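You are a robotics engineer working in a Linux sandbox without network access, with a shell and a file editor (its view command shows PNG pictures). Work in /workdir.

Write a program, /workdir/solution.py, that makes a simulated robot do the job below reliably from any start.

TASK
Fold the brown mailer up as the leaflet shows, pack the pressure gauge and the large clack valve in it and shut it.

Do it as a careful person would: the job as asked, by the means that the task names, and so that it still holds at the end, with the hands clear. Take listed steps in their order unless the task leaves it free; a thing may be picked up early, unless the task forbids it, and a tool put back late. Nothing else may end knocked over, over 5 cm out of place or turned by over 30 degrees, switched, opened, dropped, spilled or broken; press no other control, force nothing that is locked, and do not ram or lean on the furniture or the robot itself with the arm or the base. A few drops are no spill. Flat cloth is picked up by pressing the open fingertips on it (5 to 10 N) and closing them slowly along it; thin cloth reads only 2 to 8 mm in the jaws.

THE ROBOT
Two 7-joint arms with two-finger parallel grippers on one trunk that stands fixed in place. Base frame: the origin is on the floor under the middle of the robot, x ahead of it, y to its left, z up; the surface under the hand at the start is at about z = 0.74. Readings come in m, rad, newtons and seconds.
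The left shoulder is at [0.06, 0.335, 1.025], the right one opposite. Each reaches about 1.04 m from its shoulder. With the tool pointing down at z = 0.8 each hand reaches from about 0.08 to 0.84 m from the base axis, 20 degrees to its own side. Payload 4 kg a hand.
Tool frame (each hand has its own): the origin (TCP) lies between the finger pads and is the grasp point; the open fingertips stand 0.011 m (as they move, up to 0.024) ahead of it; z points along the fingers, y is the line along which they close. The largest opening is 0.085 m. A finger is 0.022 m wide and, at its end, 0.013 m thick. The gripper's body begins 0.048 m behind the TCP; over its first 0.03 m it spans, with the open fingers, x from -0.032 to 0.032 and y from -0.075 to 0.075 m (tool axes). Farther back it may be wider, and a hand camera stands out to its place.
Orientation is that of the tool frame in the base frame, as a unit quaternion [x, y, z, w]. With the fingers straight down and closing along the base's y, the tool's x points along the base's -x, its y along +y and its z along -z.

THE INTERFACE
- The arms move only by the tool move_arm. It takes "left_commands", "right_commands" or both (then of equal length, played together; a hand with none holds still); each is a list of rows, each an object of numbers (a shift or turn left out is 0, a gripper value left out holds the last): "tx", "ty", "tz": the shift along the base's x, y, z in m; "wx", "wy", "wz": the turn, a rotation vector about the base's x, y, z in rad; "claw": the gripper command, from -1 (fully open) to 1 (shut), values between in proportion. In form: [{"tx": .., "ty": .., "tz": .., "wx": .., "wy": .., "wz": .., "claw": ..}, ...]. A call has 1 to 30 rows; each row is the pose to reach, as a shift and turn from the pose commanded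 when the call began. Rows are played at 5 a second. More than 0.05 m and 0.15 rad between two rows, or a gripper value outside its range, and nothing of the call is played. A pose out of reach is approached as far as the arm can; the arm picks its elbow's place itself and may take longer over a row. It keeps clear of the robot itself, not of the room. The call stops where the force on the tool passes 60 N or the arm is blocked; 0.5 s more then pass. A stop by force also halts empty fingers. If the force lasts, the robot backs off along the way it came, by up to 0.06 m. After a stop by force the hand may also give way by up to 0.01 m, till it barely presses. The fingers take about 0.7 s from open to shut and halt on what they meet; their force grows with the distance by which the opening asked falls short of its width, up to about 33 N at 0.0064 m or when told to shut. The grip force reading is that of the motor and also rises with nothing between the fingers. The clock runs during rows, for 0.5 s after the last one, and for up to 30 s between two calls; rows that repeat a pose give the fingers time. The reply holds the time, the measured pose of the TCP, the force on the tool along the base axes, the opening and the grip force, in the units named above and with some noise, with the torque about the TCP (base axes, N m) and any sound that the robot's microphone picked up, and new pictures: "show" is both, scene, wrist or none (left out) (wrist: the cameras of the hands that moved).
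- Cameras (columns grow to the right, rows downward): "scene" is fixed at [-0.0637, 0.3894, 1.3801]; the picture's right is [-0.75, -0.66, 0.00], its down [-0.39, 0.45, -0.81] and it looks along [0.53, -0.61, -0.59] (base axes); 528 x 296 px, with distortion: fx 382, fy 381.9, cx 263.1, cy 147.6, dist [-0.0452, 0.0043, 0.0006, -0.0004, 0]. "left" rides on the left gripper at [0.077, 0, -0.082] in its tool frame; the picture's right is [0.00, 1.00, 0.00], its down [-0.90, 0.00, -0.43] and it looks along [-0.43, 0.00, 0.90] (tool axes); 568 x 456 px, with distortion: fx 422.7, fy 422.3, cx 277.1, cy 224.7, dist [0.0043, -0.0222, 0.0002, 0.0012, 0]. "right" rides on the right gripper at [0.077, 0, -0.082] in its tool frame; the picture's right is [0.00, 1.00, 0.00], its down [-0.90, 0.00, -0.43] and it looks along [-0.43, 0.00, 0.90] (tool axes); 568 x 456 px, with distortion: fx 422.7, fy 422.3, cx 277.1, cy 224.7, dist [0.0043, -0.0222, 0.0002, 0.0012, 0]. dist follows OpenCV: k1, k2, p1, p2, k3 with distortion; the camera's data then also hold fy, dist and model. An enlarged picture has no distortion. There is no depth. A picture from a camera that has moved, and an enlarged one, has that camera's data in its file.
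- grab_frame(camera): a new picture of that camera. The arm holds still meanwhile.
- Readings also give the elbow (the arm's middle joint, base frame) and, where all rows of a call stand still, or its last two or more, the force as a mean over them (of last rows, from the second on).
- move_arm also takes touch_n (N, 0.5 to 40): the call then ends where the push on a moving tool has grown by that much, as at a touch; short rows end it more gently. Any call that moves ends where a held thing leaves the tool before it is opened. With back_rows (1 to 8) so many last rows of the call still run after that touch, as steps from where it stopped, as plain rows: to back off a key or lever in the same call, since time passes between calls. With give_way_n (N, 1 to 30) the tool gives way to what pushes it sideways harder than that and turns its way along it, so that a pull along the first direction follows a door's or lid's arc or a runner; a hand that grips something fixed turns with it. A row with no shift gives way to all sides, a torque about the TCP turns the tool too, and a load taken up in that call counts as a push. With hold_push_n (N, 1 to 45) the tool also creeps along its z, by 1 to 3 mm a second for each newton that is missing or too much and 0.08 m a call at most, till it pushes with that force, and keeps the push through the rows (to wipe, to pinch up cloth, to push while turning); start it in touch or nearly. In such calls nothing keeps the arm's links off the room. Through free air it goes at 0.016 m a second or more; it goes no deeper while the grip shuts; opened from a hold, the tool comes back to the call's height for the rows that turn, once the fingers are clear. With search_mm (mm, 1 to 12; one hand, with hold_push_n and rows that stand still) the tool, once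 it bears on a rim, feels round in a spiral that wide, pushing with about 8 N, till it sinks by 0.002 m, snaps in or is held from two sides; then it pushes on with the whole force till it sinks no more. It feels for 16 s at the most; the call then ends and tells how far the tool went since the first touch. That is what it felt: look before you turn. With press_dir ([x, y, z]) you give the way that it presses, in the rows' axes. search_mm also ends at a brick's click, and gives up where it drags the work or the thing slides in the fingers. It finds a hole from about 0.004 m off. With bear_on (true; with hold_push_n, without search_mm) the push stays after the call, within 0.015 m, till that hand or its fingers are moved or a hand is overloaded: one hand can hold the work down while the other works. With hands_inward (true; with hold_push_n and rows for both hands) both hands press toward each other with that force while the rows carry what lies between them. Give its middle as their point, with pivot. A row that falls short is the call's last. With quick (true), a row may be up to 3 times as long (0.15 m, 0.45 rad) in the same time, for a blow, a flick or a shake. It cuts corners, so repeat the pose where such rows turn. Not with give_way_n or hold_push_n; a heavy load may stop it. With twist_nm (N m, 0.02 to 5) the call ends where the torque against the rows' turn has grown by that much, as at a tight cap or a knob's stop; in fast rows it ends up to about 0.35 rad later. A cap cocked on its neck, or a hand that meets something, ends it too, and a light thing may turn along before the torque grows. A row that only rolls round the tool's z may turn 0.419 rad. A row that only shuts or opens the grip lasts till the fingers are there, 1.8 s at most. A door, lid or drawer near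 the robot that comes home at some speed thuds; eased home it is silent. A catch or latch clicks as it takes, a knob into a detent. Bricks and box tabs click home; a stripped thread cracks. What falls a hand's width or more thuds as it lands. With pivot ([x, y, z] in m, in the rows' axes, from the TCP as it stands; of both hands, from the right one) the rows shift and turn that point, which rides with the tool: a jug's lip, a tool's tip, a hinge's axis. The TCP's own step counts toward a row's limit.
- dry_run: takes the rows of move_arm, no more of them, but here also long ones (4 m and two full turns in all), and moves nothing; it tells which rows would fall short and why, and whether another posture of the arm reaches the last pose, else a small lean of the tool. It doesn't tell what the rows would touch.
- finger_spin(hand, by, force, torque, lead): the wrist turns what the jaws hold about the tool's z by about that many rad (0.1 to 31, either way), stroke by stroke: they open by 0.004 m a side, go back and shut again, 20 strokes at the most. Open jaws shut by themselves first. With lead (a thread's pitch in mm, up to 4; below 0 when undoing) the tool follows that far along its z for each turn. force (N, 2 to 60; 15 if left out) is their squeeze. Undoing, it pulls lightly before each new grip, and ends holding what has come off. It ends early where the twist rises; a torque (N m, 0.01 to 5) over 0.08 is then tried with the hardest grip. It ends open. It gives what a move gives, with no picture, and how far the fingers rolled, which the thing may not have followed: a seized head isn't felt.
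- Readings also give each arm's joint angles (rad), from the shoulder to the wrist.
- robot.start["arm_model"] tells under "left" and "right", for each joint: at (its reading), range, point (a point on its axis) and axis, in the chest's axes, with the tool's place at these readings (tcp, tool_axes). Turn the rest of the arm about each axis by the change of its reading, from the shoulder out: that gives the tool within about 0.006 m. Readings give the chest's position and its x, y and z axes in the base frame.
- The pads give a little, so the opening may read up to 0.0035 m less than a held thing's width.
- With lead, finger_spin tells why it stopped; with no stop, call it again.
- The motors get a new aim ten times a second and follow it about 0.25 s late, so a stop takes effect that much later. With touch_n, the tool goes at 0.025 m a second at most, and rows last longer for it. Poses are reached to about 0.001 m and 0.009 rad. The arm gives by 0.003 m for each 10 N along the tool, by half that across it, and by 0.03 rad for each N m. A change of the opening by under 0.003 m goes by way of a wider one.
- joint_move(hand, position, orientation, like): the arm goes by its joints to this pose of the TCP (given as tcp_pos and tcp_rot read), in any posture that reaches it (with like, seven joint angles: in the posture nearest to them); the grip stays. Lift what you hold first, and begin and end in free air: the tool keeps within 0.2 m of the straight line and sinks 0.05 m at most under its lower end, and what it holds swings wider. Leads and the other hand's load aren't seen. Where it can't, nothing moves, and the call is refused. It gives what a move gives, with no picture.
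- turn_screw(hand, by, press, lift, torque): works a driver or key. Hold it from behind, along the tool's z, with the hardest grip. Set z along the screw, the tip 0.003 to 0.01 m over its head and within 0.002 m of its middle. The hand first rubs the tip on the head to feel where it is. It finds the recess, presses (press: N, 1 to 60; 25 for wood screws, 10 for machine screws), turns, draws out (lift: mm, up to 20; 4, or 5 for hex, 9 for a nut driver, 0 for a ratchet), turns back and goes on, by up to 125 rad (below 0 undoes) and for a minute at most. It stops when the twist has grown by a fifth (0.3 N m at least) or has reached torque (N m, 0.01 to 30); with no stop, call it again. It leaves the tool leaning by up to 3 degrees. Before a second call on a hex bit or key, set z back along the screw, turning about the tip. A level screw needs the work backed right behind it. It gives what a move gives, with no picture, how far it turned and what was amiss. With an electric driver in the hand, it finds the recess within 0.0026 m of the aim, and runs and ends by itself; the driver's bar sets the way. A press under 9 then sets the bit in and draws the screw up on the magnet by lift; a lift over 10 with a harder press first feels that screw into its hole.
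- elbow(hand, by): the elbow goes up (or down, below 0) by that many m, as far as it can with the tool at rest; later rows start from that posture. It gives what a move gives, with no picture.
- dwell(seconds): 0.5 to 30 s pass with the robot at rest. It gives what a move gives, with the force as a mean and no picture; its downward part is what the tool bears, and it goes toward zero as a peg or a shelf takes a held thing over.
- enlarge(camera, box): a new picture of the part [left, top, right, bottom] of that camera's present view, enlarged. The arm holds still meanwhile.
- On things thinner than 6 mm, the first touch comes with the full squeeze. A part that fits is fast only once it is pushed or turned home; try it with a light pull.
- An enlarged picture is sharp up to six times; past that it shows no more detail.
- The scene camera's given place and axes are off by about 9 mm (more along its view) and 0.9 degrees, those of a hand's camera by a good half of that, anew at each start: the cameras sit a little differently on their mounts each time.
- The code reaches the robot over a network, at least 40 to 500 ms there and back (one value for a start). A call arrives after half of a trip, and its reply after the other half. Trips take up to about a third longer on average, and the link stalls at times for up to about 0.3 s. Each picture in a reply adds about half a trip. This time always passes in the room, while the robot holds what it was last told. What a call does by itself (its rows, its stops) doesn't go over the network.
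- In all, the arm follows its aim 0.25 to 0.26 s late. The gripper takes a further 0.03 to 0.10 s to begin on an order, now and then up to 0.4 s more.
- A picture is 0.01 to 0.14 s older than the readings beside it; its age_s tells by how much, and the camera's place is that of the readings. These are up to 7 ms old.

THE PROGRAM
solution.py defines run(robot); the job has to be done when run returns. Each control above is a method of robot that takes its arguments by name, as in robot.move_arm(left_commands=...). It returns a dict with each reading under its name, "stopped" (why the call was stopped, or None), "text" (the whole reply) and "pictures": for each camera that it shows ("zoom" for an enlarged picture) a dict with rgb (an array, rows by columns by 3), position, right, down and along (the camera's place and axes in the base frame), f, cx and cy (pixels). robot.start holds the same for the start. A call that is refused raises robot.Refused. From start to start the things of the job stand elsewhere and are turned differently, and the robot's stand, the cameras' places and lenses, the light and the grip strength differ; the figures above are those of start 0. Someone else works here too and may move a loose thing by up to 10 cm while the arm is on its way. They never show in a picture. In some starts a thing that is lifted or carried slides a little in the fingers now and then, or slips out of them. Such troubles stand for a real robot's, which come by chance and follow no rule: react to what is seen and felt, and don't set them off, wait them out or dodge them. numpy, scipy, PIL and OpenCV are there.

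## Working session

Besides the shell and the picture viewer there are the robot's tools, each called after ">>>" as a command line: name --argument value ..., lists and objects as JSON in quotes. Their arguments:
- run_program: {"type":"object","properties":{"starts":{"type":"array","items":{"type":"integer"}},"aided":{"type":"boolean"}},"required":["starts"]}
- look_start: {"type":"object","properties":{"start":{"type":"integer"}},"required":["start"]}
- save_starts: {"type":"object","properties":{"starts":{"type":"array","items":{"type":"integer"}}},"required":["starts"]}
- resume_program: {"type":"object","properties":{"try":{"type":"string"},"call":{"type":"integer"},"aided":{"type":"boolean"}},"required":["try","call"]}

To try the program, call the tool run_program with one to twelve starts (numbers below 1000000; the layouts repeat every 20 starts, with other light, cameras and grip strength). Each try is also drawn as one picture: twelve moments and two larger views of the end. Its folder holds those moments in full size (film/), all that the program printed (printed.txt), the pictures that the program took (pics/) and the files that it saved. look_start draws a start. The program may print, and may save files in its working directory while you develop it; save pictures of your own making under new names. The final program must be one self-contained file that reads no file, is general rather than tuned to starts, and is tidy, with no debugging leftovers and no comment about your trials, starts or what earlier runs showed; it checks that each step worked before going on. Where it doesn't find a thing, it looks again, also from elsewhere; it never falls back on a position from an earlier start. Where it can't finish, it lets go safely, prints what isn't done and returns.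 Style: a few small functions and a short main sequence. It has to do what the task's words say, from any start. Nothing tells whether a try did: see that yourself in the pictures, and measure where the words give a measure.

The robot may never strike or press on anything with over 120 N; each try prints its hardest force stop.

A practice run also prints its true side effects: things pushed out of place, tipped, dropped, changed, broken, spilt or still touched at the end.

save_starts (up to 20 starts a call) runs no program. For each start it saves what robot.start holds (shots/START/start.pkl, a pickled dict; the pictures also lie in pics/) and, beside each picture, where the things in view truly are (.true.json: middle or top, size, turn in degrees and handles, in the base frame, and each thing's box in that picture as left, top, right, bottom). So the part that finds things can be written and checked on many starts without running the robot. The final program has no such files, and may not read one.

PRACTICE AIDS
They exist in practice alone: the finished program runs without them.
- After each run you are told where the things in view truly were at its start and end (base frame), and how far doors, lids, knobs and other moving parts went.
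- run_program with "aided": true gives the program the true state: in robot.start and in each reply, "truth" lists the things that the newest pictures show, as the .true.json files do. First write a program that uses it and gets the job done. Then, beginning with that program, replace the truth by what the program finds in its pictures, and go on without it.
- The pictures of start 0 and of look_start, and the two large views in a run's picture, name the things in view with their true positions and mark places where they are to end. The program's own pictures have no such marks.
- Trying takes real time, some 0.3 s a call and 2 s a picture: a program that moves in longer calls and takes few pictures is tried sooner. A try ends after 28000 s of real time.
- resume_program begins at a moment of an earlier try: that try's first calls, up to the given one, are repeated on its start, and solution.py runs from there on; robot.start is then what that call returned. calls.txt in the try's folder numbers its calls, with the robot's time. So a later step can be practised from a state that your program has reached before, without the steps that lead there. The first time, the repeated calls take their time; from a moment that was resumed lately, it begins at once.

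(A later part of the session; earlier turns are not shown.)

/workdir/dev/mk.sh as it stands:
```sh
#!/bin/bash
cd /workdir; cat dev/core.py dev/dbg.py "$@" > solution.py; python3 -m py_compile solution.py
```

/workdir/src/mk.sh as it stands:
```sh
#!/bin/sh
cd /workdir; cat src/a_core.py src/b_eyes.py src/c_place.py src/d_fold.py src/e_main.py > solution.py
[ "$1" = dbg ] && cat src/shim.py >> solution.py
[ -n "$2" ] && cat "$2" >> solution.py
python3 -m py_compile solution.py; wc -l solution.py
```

```bash
cd /workdir; src/mk.sh dbg; cat dev/log.py; cat dev/over.py; ls
```

```text
1060 solution.py
"""log.py RUN(e.g. 061_start3) [regex on stack] : prints the calls of a shim log"""
import sys,pickle,glob,re,numpy as np
exec(open('/workdir/src/a_core.py').read())
SH={'front wall':'F','back wall':'B','lid':'L','tuck flap':'T'}
for sd in ('left','right'):
    for k,v in {'front ear':'fe','back ear':'be','outer wall':'o','wall top':'t','inner wall':'i','lid wing':'w'}.items(): SH[sd+' '+k]=sd[0]+v
SKIP=('play','paths','path','go','shift','call','<lambda>','<genexpr>','<listcomp>','look_at_mailer')
def load(run):
    L,notes=pickle.load(open(glob.glob('/workdir/runs/'+run)[0]+'/log.pkl','rb')); A={}; TH={}
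    for n,e in enumerate(L):
        T={x['name']:x for x in e.get('truth') or []}; TH.update(T); e['T']=T; e['TH']=dict(TH); e['n']=n+1
        e['fresh']={SH[k[13:]]:x['now'] for k,x in T.items() if k[13:] in SH}; A.update(e['fresh']); e['A']=dict(A)
        e['tag']='/'.join(x for x in e['stack'] if x.split(':')[0] not in SKIP)
        e['true']=true_box(T,A); e['after']=L[n+1]['notes'] if n+1<len(L) else notes
    return L
def true_box(T,A):
    P={'front wall':(0,-51.5),'back wall':(0,51.5),'left outer wall':(-83.5,0),'right outer wall':(83.5,0)}
    if abs(A.get('B',0))<1: P.update({'lid':(0,112.4),'tuck flap':(0,212)})
    if abs(A.get('lo',0))<1 and abs(A.get('ro',0))<1: P.update({'left inner wall':(-151.15,0),'right inner wall':(151.15,0)})
    a=[];b=[];yaw=None
    if 'brown mailer' in T: a.append((0,0)); b.append(T['brown mailer']['centre'][:2]); yaw=T['brown mailer']['yaw']
    for k,v in P.items():
        if 'brown mailer '+k in T: a.append(v); b.append(T['brown mailer '+k]['pivot'][:2])
    if len(a)<2 and yaw is None: return None
    a=np.array(a)@[1,1j]; b=1000*np.array(b)@[1,1j]
    r=np.sum((b-b.mean())*np.conj(a-a.mean()))+(1e4*np.exp(1j*np.radians(yaw)) if yaw is not None else 0); r/=abs(r); c=b.mean()-r*a.mean()
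    return vec(c.real,c.imag,np.degrees(np.angle(r)))
def rel(box,p):
    d=turn(z=-box[2]).apply((p-box)*LEVEL); d[2]=(p[2]-box[2]+180)%360-180; return d
def extra(e):
    x=[l for l in e['text'].split('\n') if l and not l.startswith(('time','left_','right_','chest','left joints','right joints','stopped in','hardest press','stops so far','pictures'))]
    st=e['stopped'] or ''
    return ('' if not st else ' STOP '+('touch' if 'changed by as much' in st else st[11:75]))+(' TEXT '+' '.join(x)[:150].replace('out of reach, approached as far as the arm can','OOR') if x else '')
def pose(e,h):
    ax=turn(z=e['box'][2]).inv(); R=Rot.from_quat(e[h+'_tcp_rot']); g=1000*e[h+'_finger_gap']; p=1000*vec(*e[h+'_tcp_pos'])-TABLE*UP
    return ax.apply(p+R.apply(tip(g))-e['box']*LEVEL),ax.apply(e[h+'_ft_force']),g,(ax.apply(p-e['want'][h][0]) if h in e['want'] else None)
def line(e,prev=None,keys=None):
    o='%d t%.0f %s'%(e['n'],e['time'],e['tag'] if prev is None else e['tag'].split('/')[-1] if prev['tag'].split(':')[0]==e['tag'].split(':')[0] else e['tag'])
    for h in (e['want'] or HANDS):
        p,f,g,d=pose(e,h); o+=' %s %.0f,%.0f,%.1f g%.1f f%.0f,%.0f,%.0f'%(h[0].upper(),*p,g,*f)
        if d is not None and norm(d)>2: o+=' e%.0f,%.0f,%.0f'%tuple(d)
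    o+=' |'+''.join(' %s=%.0f'%(k,v) for k,v in e['fresh'].items() if (k in keys if keys else prev is None and abs(v)>1.5 or prev is not None and abs(v-prev['A'].get(k,0))>1.5))
    if e['true'] is not None:
        d=rel(e['box'],e['true'])
        if norm(d)>1.5: o+=' box%.0f,%.0f,%.1f'%tuple(d)
    for k,v in e['after']:
        if k=='fit': o+=' FIT %.2f'%v[1]+(' err %.1f,%.1f,%.1f'%tuple(rel(e['true'],v[0])) if e['true'] is not None else '')
        if k=='find':
            t=e['TH'].get('large clack valve' if 'valve' in v[0] else v[0]); o+=' FIND %s %.2f'%(v[0][:5],v[1])
            if t and v[2] is not None: o+=' off %.0f,%.0f'%(norm(v[2][:2]-1000*vec(*t['centre'][:2])),(v[3]-t['yaw']+90)%180-90)
    return (o+extra(e)).replace('-0,','0,').replace('-0 ','0 ')
if __name__=='__main__':
    L=load(sys.argv[1]); pat=sys.argv[2] if len(sys.argv)>2 else '.'; prev=None
    for e in L:
        ok=(eval('%d in range(%s)'%(e['n'],pat.replace('-',','))) if re.fullmatch(r'\d+-\d+',pat) else re.search(pat,e['tag']+extra(e)+(' FIT' if e['after'] else '')))
        if ok: print(line(e,prev,sys.argv[3].split() if len(sys.argv)>3 else None)); prev=e
"""over.py RUN:call:STATE ... : overlays the model's outline (true pose) and found edges"""
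import sys; sys.path.insert(0,'/workdir/dev')
from log import *
for f in 'b_eyes c_place d_fold'.split(): exec(open('/workdir/src/%s.py'%f).read())
from PIL import Image
def views_of(e):
    V=[]
    for h,p in e['pictures'].items():
        c=Camera(); c.mount,c.wood=e['cams'][h]; V.append(View(p,c))
    return V
if __name__=='__main__':
    rows=[]; cache={}
    for a in sys.argv[1:]:
        run,n,state=a.split(':'); L=cache.setdefault(run,None) or load(run); cache[run]=L; e=L[int(n)-1]; ims=[]
        for v in views_of(e):
            im=v.lens['rgb'].copy()
            if state!='-':
                for p in v.outline(e['true'],eval(state))[1]: cv2.circle(im,tuple(np.int32(np.round(p))),0,(255,0,0),-1)
                for p in v.edges(e['true'],eval(state),7)[1]: cv2.circle(im,tuple(np.int32(np.round(p))),1,(0,255,0),-1)
            cv2.putText(im,a,(5,450),0,0.5,(255,255,0)); ims.append(im)
        rows+=ims
    while len(rows)%3 and len(rows)>3: rows.append(rows[0]*0)
    c=2 if len(rows)==4 or len(rows)==2 else min(3,len(rows))
    Image.fromarray(np.vstack([np.hstack(rows[i:i+c]) for i in range(0,len(rows),c)])).save('/workdir/my/a.png')
__pycache__
dev
my
pics
runs
shots
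solution.py
src
start0
```

>>> run_program --starts '[10,0,3,9,12,17]' --aided true

```text
start 10: the program ran to its end; ended at 643 s after 234 calls; force stops 0; side effects: none; picture: runs/062_start10/film.png
truly, at the start (base frame, m): brown mailer middle [0.492, -0.15, 0.741], turned -96.0 degrees; pressure gauge middle [0.338, 0.173, 0.748], turned 37.0 degrees; brown mailer inside top [0.496, -0.151, 0.743], turned -96.0 degrees; large clack valve middle [0.559, 0.204, 0.749], turned -147.0 degrees; brown mailer back wall middle [0.574, -0.158, 0.741], turned to -0.0 degrees (shut 90.0, open 0.0); whistle bowl middle [0.577, 0.395, 0.799], turned -90.0 degrees; brown mailer right outer wall middle [0.481, -0.264, 0.741], turned to -0.0 degrees (shut 90.0, open 0.0); brown mailer right back ear middle [0.562, -0.26, 0.741], turned to 0.0 degrees (shut 90.0, open 0.0); whistle disc middle [0.509, 0.393, 0.758], turned -90.0 degrees; brown mailer front wall middle [0.411, -0.142, 0.741], turned to 0.0 degrees (shut 90.0, open 0.0); brown mailer right wall top middle [0.478, -0.298, 0.741], turned to -0.0 degrees (shut 90.0, open 0.0); brown mailer right front ear middle [0.402, -0.244, 0.741], turned to -0.0 degrees (shut 90.0, open 0.0); brown mailer right inner wall middle [0.474, -0.33, 0.741], turned to -0.0 degrees (shut 90.0, open 0.0); brown mailer left inner wall middle [0.51, 0.03, 0.741], turned to -0.0 degrees (shut 90.0, open 0.0); brown mailer lid middle [0.654, -0.166, 0.741], turned to -0.0 degrees (shut 90.0, open 0.0); brown mailer right lid wing middle [0.645, -0.26, 0.741], turned to 0.0 degrees (shut 90.0, open 0.0)
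truly, at the end (base frame, m): brown mailer middle [0.433, -0.118, 0.741], turned -92.0 degrees; brown mailer left wall top middle [0.435, -0.037, 0.803], turned to 85.6 degrees (shut 90.0, open 0.0); brown mailer left outer wall middle [0.436, -0.034, 0.772], turned to 89.6 degrees (shut 90.0, open 0.0); brown mailer left inner wall middle [0.435, -0.041, 0.773], turned to 93.7 degrees (shut 90.0, open 0.0); brown mailer left lid wing middle [0.436, -0.051, 0.779], turned to 103.3 degrees (shut 90.0, open 0.0); brown mailer left front ear middle [0.404, -0.037, 0.772], turned to 89.4 degrees (shut 90.0, open 0.0); brown mailer lid middle [0.433, -0.118, 0.8], turned to 91.3 degrees (shut 90.0, open 0.0); brown mailer tuck flap middle [0.384, -0.116, 0.771], turned to 88.2 degrees (shut 90.0, open 0.0); brown mailer front wall middle [0.38, -0.116, 0.772], turned to 86.0 degrees (shut 90.0, open 0.0); brown mailer back wall middle [0.484, -0.119, 0.772], turned to 91.3 degrees (shut 90.0, open 0.0); brown mailer right wall top middle [0.431, -0.198, 0.802], turned to 93.7 degrees (shut 90.0, open 0.0); brown mailer right front ear middle [0.4, -0.197, 0.772], turned to 89.4 degrees (shut 90.0, open 0.0); brown mailer right outer wall middle [0.431, -0.201, 0.772], turned to 89.6 degrees (shut 90.0, open 0.0); brown mailer right lid wing middle [0.432, -0.19, 0.778], turned to 89.0 degrees (shut 90.0, open 0.0); brown mailer right inner wall middle [0.431, -0.194, 0.772], turned to 85.6 degrees (shut 90.0, open 0.0); green t-shirt middle [0.507, -0.559, 0.773]
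truly, parts that move: brown mailer back wall turns from 90 (shut) to 0 (open) degrees: -0 at the start, -0 to 148.3 on the way, 91.3 at the end; brown mailer right outer wall turns from 90 (shut) to 0 (open) degrees: -0 at the start, -0 to 90.4 on the way, 89.6 at the end; brown mailer right back ear turns from 90 (shut) to 0 (open) degrees: 0 at the start, -27.8 to 149.5 on the way, 89.4 at the end; brown mailer front wall turns from 90 (shut) to 0 (open) degrees: 0 at the start, -0.2 to 147 on the way, 86 at the end; brown mailer right wall top turns from 90 (shut) to 0 (open) degrees: -0 at the start, -1.5 to 97.7 on the way, 93.7 at the end; brown mailer right front ear turns from 90 (shut) to 0 (open) degrees: -0 at the start, -27.9 to 148.9 on the way, 89.4 at the end; brown mailer right inner wall turns from 90 (shut) to 0 (open) degrees: -0 at the start, -0 to 106.3 on the way, 85.6 at the end; brown mailer left inner wall turns from 90 (shut) to 0 (open) degrees: -0 at the start, -0 to 99.8 on the way, 93.7 at the end
The mailer is folded, packed and shut.

start 0: the program ran to its end; ended at 258 s after 117 calls; force stops 0; side effects: none; picture: runs/062_start0/film.png
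truly, at the start (base frame, m): brown mailer middle [0.368, -0.149, 0.741], turned -93.0 degrees; pressure gauge middle [0.497, 0.061, 0.748], turned 55.0 degrees; brown mailer inside top [0.371, -0.15, 0.743], turned -93.0 degrees; large clack valve middle [0.482, 0.149, 0.749], turned -31.0 degrees; brown mailer right lid wing middle [0.524, -0.253, 0.741], turned to 0.0 degrees (shut 90.0, open 0.0); brown mailer right back ear middle [0.442, -0.256, 0.741], turned to 0.0 degrees (shut 90.0, open 0.0); brown mailer right inner wall middle [0.357, -0.33, 0.741], turned to -0.0 degrees (shut 90.0, open 0.0); brown mailer right wall top middle [0.359, -0.297, 0.741], turned to -0.0 degrees (shut 90.0, open 0.0); brown mailer right outer wall middle [0.361, -0.263, 0.741], turned to -0.0 degrees (shut 90.0, open 0.0); brown mailer lid middle [0.53, -0.159, 0.741], turned to -0.0 degrees (shut 90.0, open 0.0); brown mailer tuck flap middle [0.606, -0.163, 0.741], turned to -0.0 degrees (shut 90.0, open 0.0); brown mailer back wall middle [0.45, -0.154, 0.741], turned to -0.0 degrees (shut 90.0, open 0.0); whistle bowl middle [0.477, 0.345, 0.799], turned -90.0 degrees; brown mailer left inner wall middle [0.378, 0.031, 0.741], turned to -0.0 degrees (shut 90.0, open 0.0); whistle disc middle [0.409, 0.343, 0.758], turned -90.0 degrees; mailer leaflet middle [0.773, -0.135, 0.873], turned -90.0 degrees
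truly, at the end (base frame, m): brown mailer middle [0.381, -0.126, 0.76], turned -92.0 degrees; pressure gauge middle [0.543, 0.077, 0.748], turned -92.0 degrees; brown mailer inside top [0.386, -0.126, 0.76], turned -92.0 degrees; large clack valve middle [0.495, 0.157, 0.749], turned -180.0 degrees; brown mailer right front ear middle [0.302, -0.225, 0.789], turned to 0.0 degrees (shut 90.0, open 0.0); brown mailer front wall middle [0.305, -0.123, 0.79], turned to 1.2 degrees (shut 90.0, open 0.0); brown mailer left outer wall middle [0.386, -0.012, 0.761], turned to 1.2 degrees (shut 90.0, open 0.0); brown mailer left back ear middle [0.463, -0.027, 0.742], turned to 0.7 degrees (shut 90.0, open 0.0); brown mailer back wall middle [0.46, -0.129, 0.742], turned to 20.5 degrees (shut 90.0, open 0.0); brown mailer left front ear middle [0.31, -0.021, 0.789], turned to -0.8 degrees (shut 90.0, open 0.0); brown mailer left wall top middle [0.388, 0.022, 0.761], turned to 0.0 degrees (shut 90.0, open 0.0); brown mailer left lid wing middle [0.544, -0.038, 0.742], turned to 0.5 degrees (shut 90.0, open 0.0); brown mailer lid middle [0.54, -0.132, 0.742], turned to 0.3 degrees (shut 90.0, open 0.0); brown mailer right outer wall middle [0.377, -0.24, 0.761], turned to 1.2 degrees (shut 90.0, open 0.0); brown mailer left inner wall middle [0.389, 0.055, 0.762], turned to 0.0 degrees (shut 90.0, open 0.0); brown mailer right wall top middle [0.376, -0.274, 0.761], turned to -0.0 degrees (shut 90.0, open 0.0)
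truly, parts that move: brown mailer right lid wing turns from 90 (shut) to 0 (open) degrees: 0 at the start, 0 to 0.3 on the way, 0.3 at the end; brown mailer right back ear turns from 90 (shut) to 0 (open) degrees: 0 at the start, -0.1 to 0.3 on the way, 0.3 at the end; brown mailer right inner wall turns from 90 (shut) to 0 (open) degrees: -0 at the start, -0 to -0 on the way, -0 at the end; brown mailer right wall top turns from 90 (shut) to 0 (open) degrees: -0 at the start, -0 to -0 on the way, -0 at the end; brown mailer right outer wall turns from 90 (shut) to 0 (open) degrees: -0 at the start, -0 to 4.2 on the way, 1.2 at the end; brown mailer lid turns from 90 (shut) to 0 (open) degrees: -0 at the start, -0 to 0.3 on the way, 0.3 at the end; brown mailer tuck flap turns from 90 (shut) to 0 (open) degrees: -0 at the start, -0 to -0 on the way, -0 at the end; brown mailer back wall turns from 90 (shut) to 0 (open) degrees: -0 at the start, -0 to 55.4 on the way, 20.5 at the end
Not done: creasing the back wall

start 3: the program ran to its end; ended at 430 s after 142 calls; force stops 0; side effects: none; picture: runs/062_start3/film.png
truly, at the start (base frame, m): brown mailer middle [0.481, -0.114, 0.741], turned -103.0 degrees; pressure gauge middle [0.705, 0.145, 0.748], turned 177.0 degrees; brown mailer inside top [0.485, -0.115, 0.743], turned -103.0 degrees; large clack valve middle [0.428, 0.094, 0.749], turned -97.0 degrees; brown mailer right back ear middle [0.537, -0.232, 0.741], turned to 0.0 degrees (shut 90.0, open 0.0); brown mailer right outer wall middle [0.456, -0.225, 0.741], turned to -0.0 degrees (shut 90.0, open 0.0); brown mailer right wall top middle [0.448, -0.258, 0.741], turned to -0.0 degrees (shut 90.0, open 0.0);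 brown mailer right inner wall middle [0.441, -0.29, 0.741], turned to -0.0 degrees (shut 90.0, open 0.0); whistle disc middle [0.559, 0.293, 0.758], turned -90.0 degrees; whistle bowl middle [0.627, 0.295, 0.799], turned -90.0 degrees; brown mailer back wall middle [0.561, -0.132, 0.741], turned to -0.0 degrees (shut 90.0, open 0.0); brown mailer right front ear middle [0.38, -0.196, 0.741], turned to -0.0 degrees (shut 90.0, open 0.0); brown mailer right lid wing middle [0.619, -0.242, 0.741], turned to 0.0 degrees (shut 90.0, open 0.0); copper washer middle [0.563, 0.35, 0.759], turned -90.0 degrees; brown mailer front wall middle [0.402, -0.095, 0.741], turned to 0.0 degrees (shut 90.0, open 0.0); brown mailer lid middle [0.64, -0.15, 0.741], turned to -0.0 degrees (shut 90.0, open 0.0)
truly, at the end (base frame, m): brown mailer middle [0.43, -0.112, 0.741], turned -92.0 degrees; pressure gauge middle [0.705, 0.145, 0.748], turned 177.0 degrees; brown mailer inside top [0.434, -0.112, 0.743], turned -92.0 degrees; large clack valve middle [0.466, 0.195, 0.749], turned -178.0 degrees; brown mailer tuck flap middle [0.5, -0.114, 0.928], turned to 1.0 degrees (shut 90.0, open 0.0); brown mailer left lid wing middle [0.496, -0.02, 0.852], turned to 0.4 degrees (shut 90.0, open 0.0); brown mailer right lid wing middle [0.491, -0.208, 0.852], turned to 0.1 degrees (shut 90.0, open 0.0); brown mailer lid middle [0.493, -0.114, 0.852], turned to 1.0 degrees (shut 90.0, open 0.0); brown mailer left back ear middle [0.465, -0.031, 0.773], turned to 84.9 degrees (shut 90.0, open 0.0); brown mailer left front ear middle [0.401, -0.03, 0.773], turned to 85.1 degrees (shut 90.0, open 0.0); brown mailer right front ear middle [0.396, -0.193, 0.773], turned to 85.4 degrees (shut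 90.0, open 0.0); brown mailer right back ear middle [0.46, -0.194, 0.773], turned to 87.5 degrees (shut 90.0, open 0.0); brown mailer right inner wall middle [0.425, -0.293, 0.744], turned to 1.2 degrees (shut 90.0, open 0.0); brown mailer right wall top middle [0.426, -0.26, 0.742], turned to 1.1 degrees (shut 90.0, open 0.0); brown mailer left wall top middle [0.435, 0.035, 0.742], turned to -0.2 degrees (shut 90.0, open 0.0); brown mailer left outer wall middle [0.434, 0.002, 0.742], turned to 0.0 degrees (shut 90.0, open 0.0)
truly, parts that move: brown mailer right back ear turns from 90 (shut) to 0 (open) degrees: 0 at the start, -26.9 to 153.5 on the way, 87.5 at the end; brown mailer right outer wall turns from 90 (shut) to 0 (open) degrees: -0 at the start, -0 to 2.5 on the way, 0.4 at the end; brown mailer right wall top turns from 90 (shut) to 0 (open) degrees: -0 at the start, -1.4 to 1.1 on the way, 1.1 at the end; brown mailer right inner wall turns from 90 (shut) to 0 (open) degrees: -0 at the start, -0 to 1.5 on the way, 1.2 at the end; brown mailer back wall turns from 90 (shut) to 0 (open) degrees: -0 at the start, -0 to 147.6 on the way, 83.5 at the end; brown mailer right front ear turns from 90 (shut) to 0 (open) degrees: -0 at the start, -27.9 to 150 on the way, 85.4 at the end; brown mailer right lid wing turns from 90 (shut) to 0 (open) degrees: 0 at the start, 0 to 0.1 on the way, 0.1 at the end; brown mailer front wall turns from 90 (shut) to 0 (open) degrees: 0 at the start, -3.3 to 147 on the way, 84 at the end
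Not done: gripping the side flaps

start 9: the program ran to its end; ended at 352 s after 132 calls; force stops 0; side effects: none; picture: runs/062_start9/film.png
truly, at the start (base frame, m): brown mailer middle [0.44, -0.117, 0.741], turned 144.0 degrees; pressure gauge middle [0.433, 0.112, 0.748], turned -154.0 degrees; brown mailer inside top [0.438, -0.12, 0.743], turned 144.0 degrees; large clack valve middle [0.519, 0.014, 0.749], turned 178.0 degrees; whistle bowl middle [0.577, 0.245, 0.799], turned -90.0 degrees; whistle disc middle [0.509, 0.243, 0.758], turned -90.0 degrees; whistle bell middle [0.583, 0.315, 0.773], turned -90.0 degrees; copper washer middle [0.513, 0.3, 0.759], turned -90.0 degrees; valve bonnet middle [0.513, 0.365, 0.768], turned -90.0 degrees; spacer sleeve middle [0.583, 0.38, 0.771], turned -90.0 degrees; brown mailer left back ear middle [0.475, -0.243, 0.741], turned to 0.0 degrees (shut 90.0, open 0.0); brown mailer left lid wing middle [0.419, -0.304, 0.741], turned to 0.0 degrees (shut 90.0, open 0.0); brown mailer left outer wall middle [0.532, -0.185, 0.741], turned to -0.0 degrees (shut 90.0, open 0.0); brown mailer left wall top middle [0.559, -0.205, 0.741], turned to -0.0 degrees (shut 90.0, open 0.0); brown mailer back wall middle [0.391, -0.183, 0.741], turned to -0.0 degrees (shut 90.0, open 0.0); brown mailer left inner wall middle [0.586, -0.224, 0.741], turned to -0.0 degrees (shut 90.0, open 0.0)
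truly, at the end (base frame, m): brown mailer middle [0.43, -0.122, 0.76], turned -92.0 degrees; pressure gauge middle [0.646, 0.117, 0.748], turned 80.0 degrees; brown mailer inside top [0.434, -0.122, 0.76], turned -92.0 degrees; large clack valve middle [0.554, 0.16, 0.749], turned -179.0 degrees; brown mailer right front ear middle [0.351, -0.221, 0.79], turned to 0.1 degrees (shut 90.0, open 0.0); brown mailer front wall middle [0.354, -0.119, 0.79], turned to 1.2 degrees (shut 90.0, open 0.0); brown mailer left outer wall middle [0.435, -0.008, 0.761], turned to 1.1 degrees (shut 90.0, open 0.0); brown mailer left back ear middle [0.511, -0.022, 0.742], turned to 0.7 degrees (shut 90.0, open 0.0); brown mailer left front ear middle [0.359, -0.016, 0.789], turned to -1.2 degrees (shut 90.0, open 0.0); brown mailer back wall middle [0.509, -0.125, 0.742], turned to 20.8 degrees (shut 90.0, open 0.0); brown mailer left wall top middle [0.436, 0.026, 0.761], turned to 0.0 degrees (shut 90.0, open 0.0); brown mailer left lid wing middle [0.593, -0.034, 0.742], turned to 0.5 degrees (shut 90.0, open 0.0); brown mailer lid middle [0.589, -0.128, 0.742], turned to 0.3 degrees (shut 90.0, open 0.0); brown mailer right outer wall middle [0.426, -0.235, 0.761], turned to 1.1 degrees (shut 90.0, open 0.0); brown mailer left inner wall middle [0.438, 0.059, 0.762], turned to 0.0 degrees (shut 90.0, open 0.0); brown mailer right wall top middle [0.425, -0.269, 0.761], turned to 0.1 degrees (shut 90.0, open 0.0)
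truly, parts that move: brown mailer left back ear turns from 90 (shut) to 0 (open) degrees: 0 at the start, -0.8 to 1.9 on the way, 0.7 at the end; brown mailer left lid wing turns from 90 (shut) to 0 (open) degrees: 0 at the start, 0 to 0.5 on the way, 0.5 at the end; brown mailer left outer wall turns from 90 (shut) to 0 (open) degrees: -0 at the start, -0 to 4.8 on the way, 1.1 at the end; brown mailer left wall top turns from 90 (shut) to 0 (open) degrees: -0 at the start, -0 to 0.1 on the way, 0 at the end; brown mailer back wall turns from 90 (shut) to 0 (open) degrees: -0 at the start, -0.1 to 55.5 on the way, 20.8 at the end; brown mailer left inner wall turns from 90 (shut) to 0 (open) degrees: -0 at the start, -0 to -0 on the way, 0 at the end; brown mailer lid turns from 90 (shut) to 0 (open) degrees: -0 at the start, -0 to 0.3 on the way, 0.3 at the end; brown mailer tuck flap turns from 90 (shut) to 0 (open) degrees: -0 at the start, -0 to -0 on the way, 0 at the end
Not done: creasing the back wall

start 12: the program ran to its end; ended at 515 s after 177 calls; force stops 0; side effects: none; picture: runs/062_start12/film.png
truly, at the start (base frame, m): brown mailer middle [0.452, -0.174, 0.741], turned -1.0 degrees; pressure gauge middle [0.456, 0.136, 0.748], turned 130.0 degrees; brown mailer inside top [0.452, -0.17, 0.743], turned -1.0 degrees; large clack valve middle [0.314, 0.161, 0.749], turned -113.0 degrees; brown mailer tuck flap middle [0.458, 0.065, 0.741], turned to -0.0 degrees (shut 90.0, open 0.0); brown mailer front wall middle [0.45, -0.256, 0.741], turned to 0.0 degrees (shut 90.0, open 0.0); brown mailer right front ear middle [0.553, -0.257, 0.741], turned to -0.0 degrees (shut 90.0, open 0.0); whistle bowl middle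 [0.477, 0.295, 0.799], turned -90.0 degrees; brown mailer right outer wall middle [0.566, -0.177, 0.741], turned to -0.0 degrees (shut 90.0, open 0.0); brown mailer right wall top middle [0.6, -0.177, 0.741], turned to -0.0 degrees (shut 90.0, open 0.0); brown mailer right lid wing middle [0.55, -0.014, 0.741], turned to 0.0 degrees (shut 90.0, open 0.0); brown mailer lid middle [0.456, -0.012, 0.741], turned to -0.0 degrees (shut 90.0, open 0.0); brown mailer back wall middle [0.454, -0.092, 0.741], turned to -0.0 degrees (shut 90.0, open 0.0); brown mailer right back ear middle [0.556, -0.096, 0.741], turned to 0.0 degrees (shut 90.0, open 0.0); brown mailer right inner wall middle [0.633, -0.178, 0.741], turned to -0.0 degrees (shut 90.0, open 0.0); brown mailer left front ear middle [0.348, -0.252, 0.741], turned to -0.0 degrees (shut 90.0, open 0.0)
truly, at the end (base frame, m): brown mailer middle [0.381, -0.131, 0.741], turned -91.0 degrees; pressure gauge middle [0.46, 0.19, 0.748], turned 80.0 degrees; brown mailer inside top [0.385, -0.131, 0.743], turned -91.0 degrees; large clack valve middle [0.273, 0.18, 0.749], turned -180.0 degrees; brown mailer tuck flap middle [0.461, -0.131, 0.926], turned to 0.8 degrees (shut 90.0, open 0.0); brown mailer right lid wing middle [0.453, -0.226, 0.85], turned to -0.1 degrees (shut 90.0, open 0.0); brown mailer left lid wing middle [0.455, -0.037, 0.85], turned to -1.0 degrees (shut 90.0, open 0.0); brown mailer lid middle [0.454, -0.131, 0.85], turned to 8.7 degrees (shut 90.0, open 0.0); brown mailer right back ear middle [0.418, -0.212, 0.775], turned to 86.2 degrees (shut 90.0, open 0.0); brown mailer right front ear middle [0.342, -0.212, 0.776], turned to 84.9 degrees (shut 90.0, open 0.0); brown mailer left back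 ear middle [0.446, -0.029, 0.768], turned to -12.1 degrees (shut 90.0, open 0.0); brown mailer left front ear middle [0.317, -0.028, 0.768], turned to -11.9 degrees (shut 90.0, open 0.0); brown mailer left wall top middle [0.383, 0.017, 0.742], turned to 0.2 degrees (shut 90.0, open 0.0); brown mailer right wall top middle [0.38, -0.278, 0.742], turned to 1.1 degrees (shut 90.0, open 0.0); brown mailer left inner wall middle [0.383, 0.05, 0.742], turned to 0.4 degrees (shut 90.0, open 0.0); brown mailer right inner wall middle [0.38, -0.311, 0.744], turned to 1.2 degrees (shut 90.0, open 0.0)
truly, parts that move: brown mailer tuck flap turns from 90 (shut) to 0 (open) degrees: -0 at the start, -0 to 3.2 on the way, 0.8 at the end; brown mailer front wall turns from 90 (shut) to 0 (open) degrees: 0 at the start, -0.3 to 146.2 on the way, 72.1 at the end; brown mailer right front ear turns from 90 (shut) to 0 (open) degrees: -0 at the start, -27.3 to 149.3 on the way, 84.9 at the end; brown mailer right outer wall turns from 90 (shut) to 0 (open) degrees: -0 at the start, -0 to 2.9 on the way, 0.4 at the end; brown mailer right wall top turns from 90 (shut) to 0 (open) degrees: -0 at the start, -1.4 to 1.2 on the way, 1.1 at the end; brown mailer right lid wing turns from 90 (shut) to 0 (open) degrees: 0 at the start, -0.1 to 1.4 on the way, -0.1 at the end; brown mailer lid turns from 90 (shut) to 0 (open) degrees: -0 at the start, -0.7 to 10.2 on the way, 8.7 at the end; brown mailer back wall turns from 90 (shut) to 0 (open) degrees: -0 at the start, -0 to 148.2 on the way, 75.3 at the end
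Not done: gripping the side flaps

start 17: the program ran to its end; ended at 509 s after 155 calls; force stops 0; side effects: none; picture: runs/062_start17/film.png
truly, at the start (base frame, m): brown mailer middle [0.461, -0.058, 0.741], turned 178.0 degrees; pressure gauge middle [0.38, 0.209, 0.748], turned -45.0 degrees; brown mailer inside top [0.461, -0.062, 0.743], turned 178.0 degrees; large clack valve middle [0.545, 0.113, 0.749], turned 165.0 degrees; brown mailer left back ear middle [0.561, -0.142, 0.741], turned to 0.0 degrees (shut 90.0, open 0.0); brown mailer back wall middle [0.459, -0.141, 0.741], turned to -0.0 degrees (shut 90.0, open 0.0); brown mailer left lid wing middle [0.55, -0.224, 0.741], turned to 0.0 degrees (shut 90.0, open 0.0); brown mailer left outer wall middle [0.575, -0.062, 0.741], turned to -0.0 degrees (shut 90.0, open 0.0); brown mailer lid middle [0.456, -0.221, 0.741], turned to -0.0 degrees (shut 90.0, open 0.0); brown mailer left wall top middle [0.609, -0.063, 0.741], turned to -0.0 degrees (shut 90.0, open 0.0); brown mailer left inner wall middle [0.642, -0.065, 0.741], turned to -0.0 degrees (shut 90.0, open 0.0); brown mailer left front ear middle [0.566, 0.019, 0.741], turned to -0.0 degrees (shut 90.0, open 0.0); brown mailer right back ear middle [0.356, -0.136, 0.741], turned to 0.0 degrees (shut 90.0, open 0.0); brown mailer tuck flap middle [0.453, -0.297, 0.741], turned to -0.0 degrees (shut 90.0, open 0.0); brown mailer front wall middle [0.464, 0.023, 0.741], turned to 0.0 degrees (shut 90.0, open 0.0); brown mailer right lid wing middle [0.362, -0.218, 0.741], turned to 0.0 degrees (shut 90.0, open 0.0)
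truly, at the end (base frame, m): brown mailer middle [0.427, -0.121, 0.741], turned -92.0 degrees; pressure gauge middle [0.38, 0.209, 0.748], turned -45.0 degrees; brown mailer inside top [0.431, -0.121, 0.743], turned -92.0 degrees; large clack valve middle [0.548, 0.159, 0.749], turned 1.0 degrees; brown mailer tuck flap middle [0.494, -0.123, 0.928], turned to 1.0 degrees (shut 90.0, open 0.0); brown mailer right lid wing middle [0.486, -0.217, 0.852], turned to 0.1 degrees (shut 90.0, open 0.0); brown mailer left lid wing middle [0.491, -0.028, 0.852], turned to 0.4 degrees (shut 90.0, open 0.0); brown mailer lid middle [0.488, -0.123, 0.852], turned to 1.1 degrees (shut 90.0, open 0.0); brown mailer right front ear middle [0.392, -0.202, 0.773], turned to 84.8 degrees (shut 90.0, open 0.0); brown mailer right back ear middle [0.456, -0.203, 0.773], turned to 86.3 degrees (shut 90.0, open 0.0); brown mailer left back ear middle [0.461, -0.041, 0.773], turned to 86.4 degrees (shut 90.0, open 0.0); brown mailer left front ear middle [0.396, -0.039, 0.773], turned to 88.3 degrees (shut 90.0, open 0.0); brown mailer right wall top middle [0.423, -0.269, 0.742], turned to -0.0 degrees (shut 90.0, open 0.0); brown mailer left wall top middle [0.431, 0.027, 0.742], turned to -0.6 degrees (shut 90.0, open 0.0); brown mailer right outer wall middle [0.424, -0.235, 0.742], turned to 0.0 degrees (shut 90.0, open 0.0); brown mailer right inner wall middle [0.422, -0.302, 0.742], turned to 0.0 degrees (shut 90.0, open 0.0)
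truly, parts that move: brown mailer left back ear turns from 90 (shut) to 0 (open) degrees: 0 at the start, -27.8 to 151.5 on the way, 86.4 at the end; brown mailer back wall turns from 90 (shut) to 0 (open) degrees: -0 at the start, -0.2 to 148.1 on the way, 84.3 at the end; brown mailer left lid wing turns from 90 (shut) to 0 (open) degrees: 0 at the start, 0 to 0.5 on the way, 0.4 at the end; brown mailer left outer wall turns from 90 (shut) to 0 (open) degrees: -0 at the start, -1.4 to 4.9 on the way, 0.1 at the end; brown mailer lid turns from 90 (shut) to 0 (open) degrees: -0 at the start, -0.3 to 9.8 on the way, 1.1 at the end; brown mailer left wall top turns from 90 (shut) to 0 (open) degrees: -0 at the start, -1.5 to -0 on the way, -0.6 at the end; brown mailer left inner wall turns from 90 (shut) to 0 (open) degrees: -0 at the start, -0 to 1.9 on the way, 0.5 at the end; brown mailer left front ear turns from 90 (shut) to 0 (open) degrees: -0 at the start, -25.3 to 154.1 on the way, 88.3 at the end
Not done: gripping the side flaps
```

```bash
cd /workdir; python3 dev/log.py 062_start0 'crease_back' 'B F' | head -30 | cut -c1-200; echo; python3 dev/log.py 062_start10 'crease_back' 'B F'| cut -c1-200
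```

```text
70 t172 crease_back:703/pin:669/hold_floor:658/hold:185 L -13,85,17.7 g0.0 f0,0,1 e3,0,0 | B=0 F=0
71 t174 hold:186 L -14,85,7.1 g0.0 f0,0,1 e1,0,6 | B=0 F=0 STOP touch
72 t175 hold:188 L -14,84,4.6 g0.0 f1,0,39 e-1,-1,-3 | B=0 F=0
73 t176 look:444 R 165,-31,220.4 g85.4 f0,0,0 | B=0 F=0
74 t177 look:445 R 173,-35,219.8 g85.4 f0,0,-1 | B=0 F=0
75 t178 look:446 R 173,-35,219.6 g84.8 f1,1,0 | B=0 F=0 FIT 0.55 err -0.5,-0.4,-0.1 FIT 0.55 err -0.5,-0.4,-0.0 FIT 0.55 err -0.5,-0.4,-0.1
76 t182 lift_edge:681 R -20,-132,9.1 g0.3 f1,0,0 e2,-1,1 | B=0 F=0
77 t184 lift_edge:684 R -22,-125,-0.1 g0.3 f0,0,4 | B=0 F=0
78 t185 lift_edge:687 R -22,-123,0.0 g0.3 f-2,-11,5 e0,2,0 | B=0 F=-0
79 t188 lift_edge:690 R -23,-115,48.5 g0.3 f-1,-10,2 | B=14 F=9 box1,2,0.1
80 t191 lift_edge:690 R -22,-89,95.6 g0.3 f0,-5,2 e0,3,2 | B=34 F=10 box0,9,0.1
81 t194 lift_edge:690 R -22,-41,121.7 g0.3 f0,-5,3 e0,12,-10 | B=55 F=12 box1,24,0.2
82 t197 lift_edge:695 R -21,-122,53.6 g0.3 f0,0,0 e1,3,0 | B=18 F=1 box0,3,-0.0
83 t198 crease_back:705 R 58,-123,114.3 g0.3 f0,0,-1 | B=18 F=1 box0,3,-0.0
84 t200 release:193 L -12,88,19.9 g0.0 f-1,-1,0 e-8,-7,-27 | B=18 F=1 box0,3,-0.0
85 t200 release:195 L -43,87,81.2 g0.0 f0,0,0 | B=18 F=1 box0,3,-0.0
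86 t202 hold:185 L -16,87,18.6 g0.0 f0,0,-1 | B=18 F=1 box0,3,-0.0
87 t203 hold:186 L -16,87,7.2 g0.0 f0,0,1 e-1,2,6 | B=18 F=1 box0,3,-0.0 STOP touch
88 t205 hold:188 L -16,87,4.5 g0.0 f-2,0,40 e-1,-1,-3 | B=18 F=1 box0,3,-0.0
89 t206 look:444 R 58,-124,206.9 g0.3 f-1,0,-1 e-1,-2,0 | B=18 F=1 box0,3,-0.0
90 t208 look:445 R 171,-33,220.3 g84.7 f0,0,0 e-2,0,0 | B=18 F=1 box0,3,-0.0
91 t209 look:446 R 171,-33,220.2 g84.7 f0,1,0 e-2,0,0 | B=18 F=1 box0,3,-0.0 FIT 0.21 err -1.2,13.8,-0.5 FIT 0.35 err 1.1,-1.5,0.3 FIT 0.19 err -1.3,13.7,-0.5
92 t214 lift_edge:681 R -22,-133,7.7 g0.2 f0,0,0 | B=18 F=1 box-1,1,-0.4
93 t215 lift_edge:684 R -20,-125,1.2 g0.2 f1,-2,0 | B=18 F=1 box-1,1,-0.4
94 t216 lift_edge:687 R -21,-123,2.1 g0.2 f0,-15,4 e1,2,2 | B=19 F=1 box-1,2,-0.2
95 t220 lift_edge:690 R -21,-98,51.2 g0.2 f0,-5,3 e0,17,-1 | B=38 F=2 box-1,10,-0.2
96 t222 lift_edge:695 R -22,-123,52.4 g0.2 f1,0,1 e0,2,-1 | B=20 F=1 box-1,2,-0.2
97 t223 crease_back:705 R 58,-122,113.5 g0.2 f0,0,1 | B=20 F=1 box-1,2,-0.2
98 t224 release:193 L -14,89,21.5 g0.0 f0,0,0 e-8,-7,-25 | B=20 F=1 box-1,2,-0.2
99 t225 release:195 L -44,87,81.0 g0.0 f0,0,0 | B=20 F=1 box-1,2,-0.2

41 t170 crease_back:703/pin:669/hold_floor:658/hold:185 L -17,84,18.0 g0.1 f0,0,0 | B=0 F=-0
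42 t171 hold:186 L -16,83,7.1 g0.1 f-1,0,1 e0,-2,6 | B=0 F=0 box1,1,0.1 STOP touch
43 t173 hold:188 L -16,83,4.7 g0.1 f2,1,35 e-1,-1,-3 | B=0 F=0 box1,1,0.1
44 t174 look:444 R 174,-38,220.8 g85.3 f0,0,0 | B=0 F=0 box1,1,0.1
45 t175 look:445 R 173,-33,220.0 g85.3 f0,0,1 | B=0 F=0 box1,1,0.1
46 t176 look:446 R 173,-33,220.0 g85.3 f1,0,1 | B=0 F=0 box1,1,0.1 FIT 0.58 err -0.2,-1.3,0.0 FIT 0.59 err -0.2,-1.3,0.0 FIT 0.59 err -0.2,-1.3,0.0
47 t181 lift_edge:681 R -22,-131,7.5 g0.0 f0,0,0 | B=0 F=-0
48 t182 lift_edge:684 R -22,-125,0.9 g0.0 f0,0,-1 | B=0 F=-0
49 t183 lift_edge:687 R -22,-122,0.9 g0.0 f-1,-12,5 e0,3,1 | B=0 F=-0
50 t186 lift_edge:690 R -22,-114,49.8 g0.0 f0,-10,1 | B=14 F=9 box0,3,0.3
51 t189 lift_edge:690 R -22,-90,96.7 g0.0 f0,-9,5 | B=31 F=13 box0,9,0.2
52 t192 lift_edge:690 R -22,-52,134.3 g0.0 f1,-8,7 e0,2,1 | B=50 F=13 box0,20,0.1
53 t195 lift_edge:695 R -22,-120,50.2 g0.0 f1,0,0 e0,5,-3 | B=14 F=0 box0,2,-0.4
54 t197 crease_back:705 R 57,-121,111.2 g0.0 f0,0,1 | B=14 F=0 box0,2,-0.2
55 t198 release:193 L -15,87,18.9 g0.1 f0,0,1 e-7,-7,-28 | B=14 F=0 box-2,2,-0.4
56 t199 release:195 L -45,86,79.5 g0.1 f0,0,0 | B=14 F=0 box-2,2,-0.4
```

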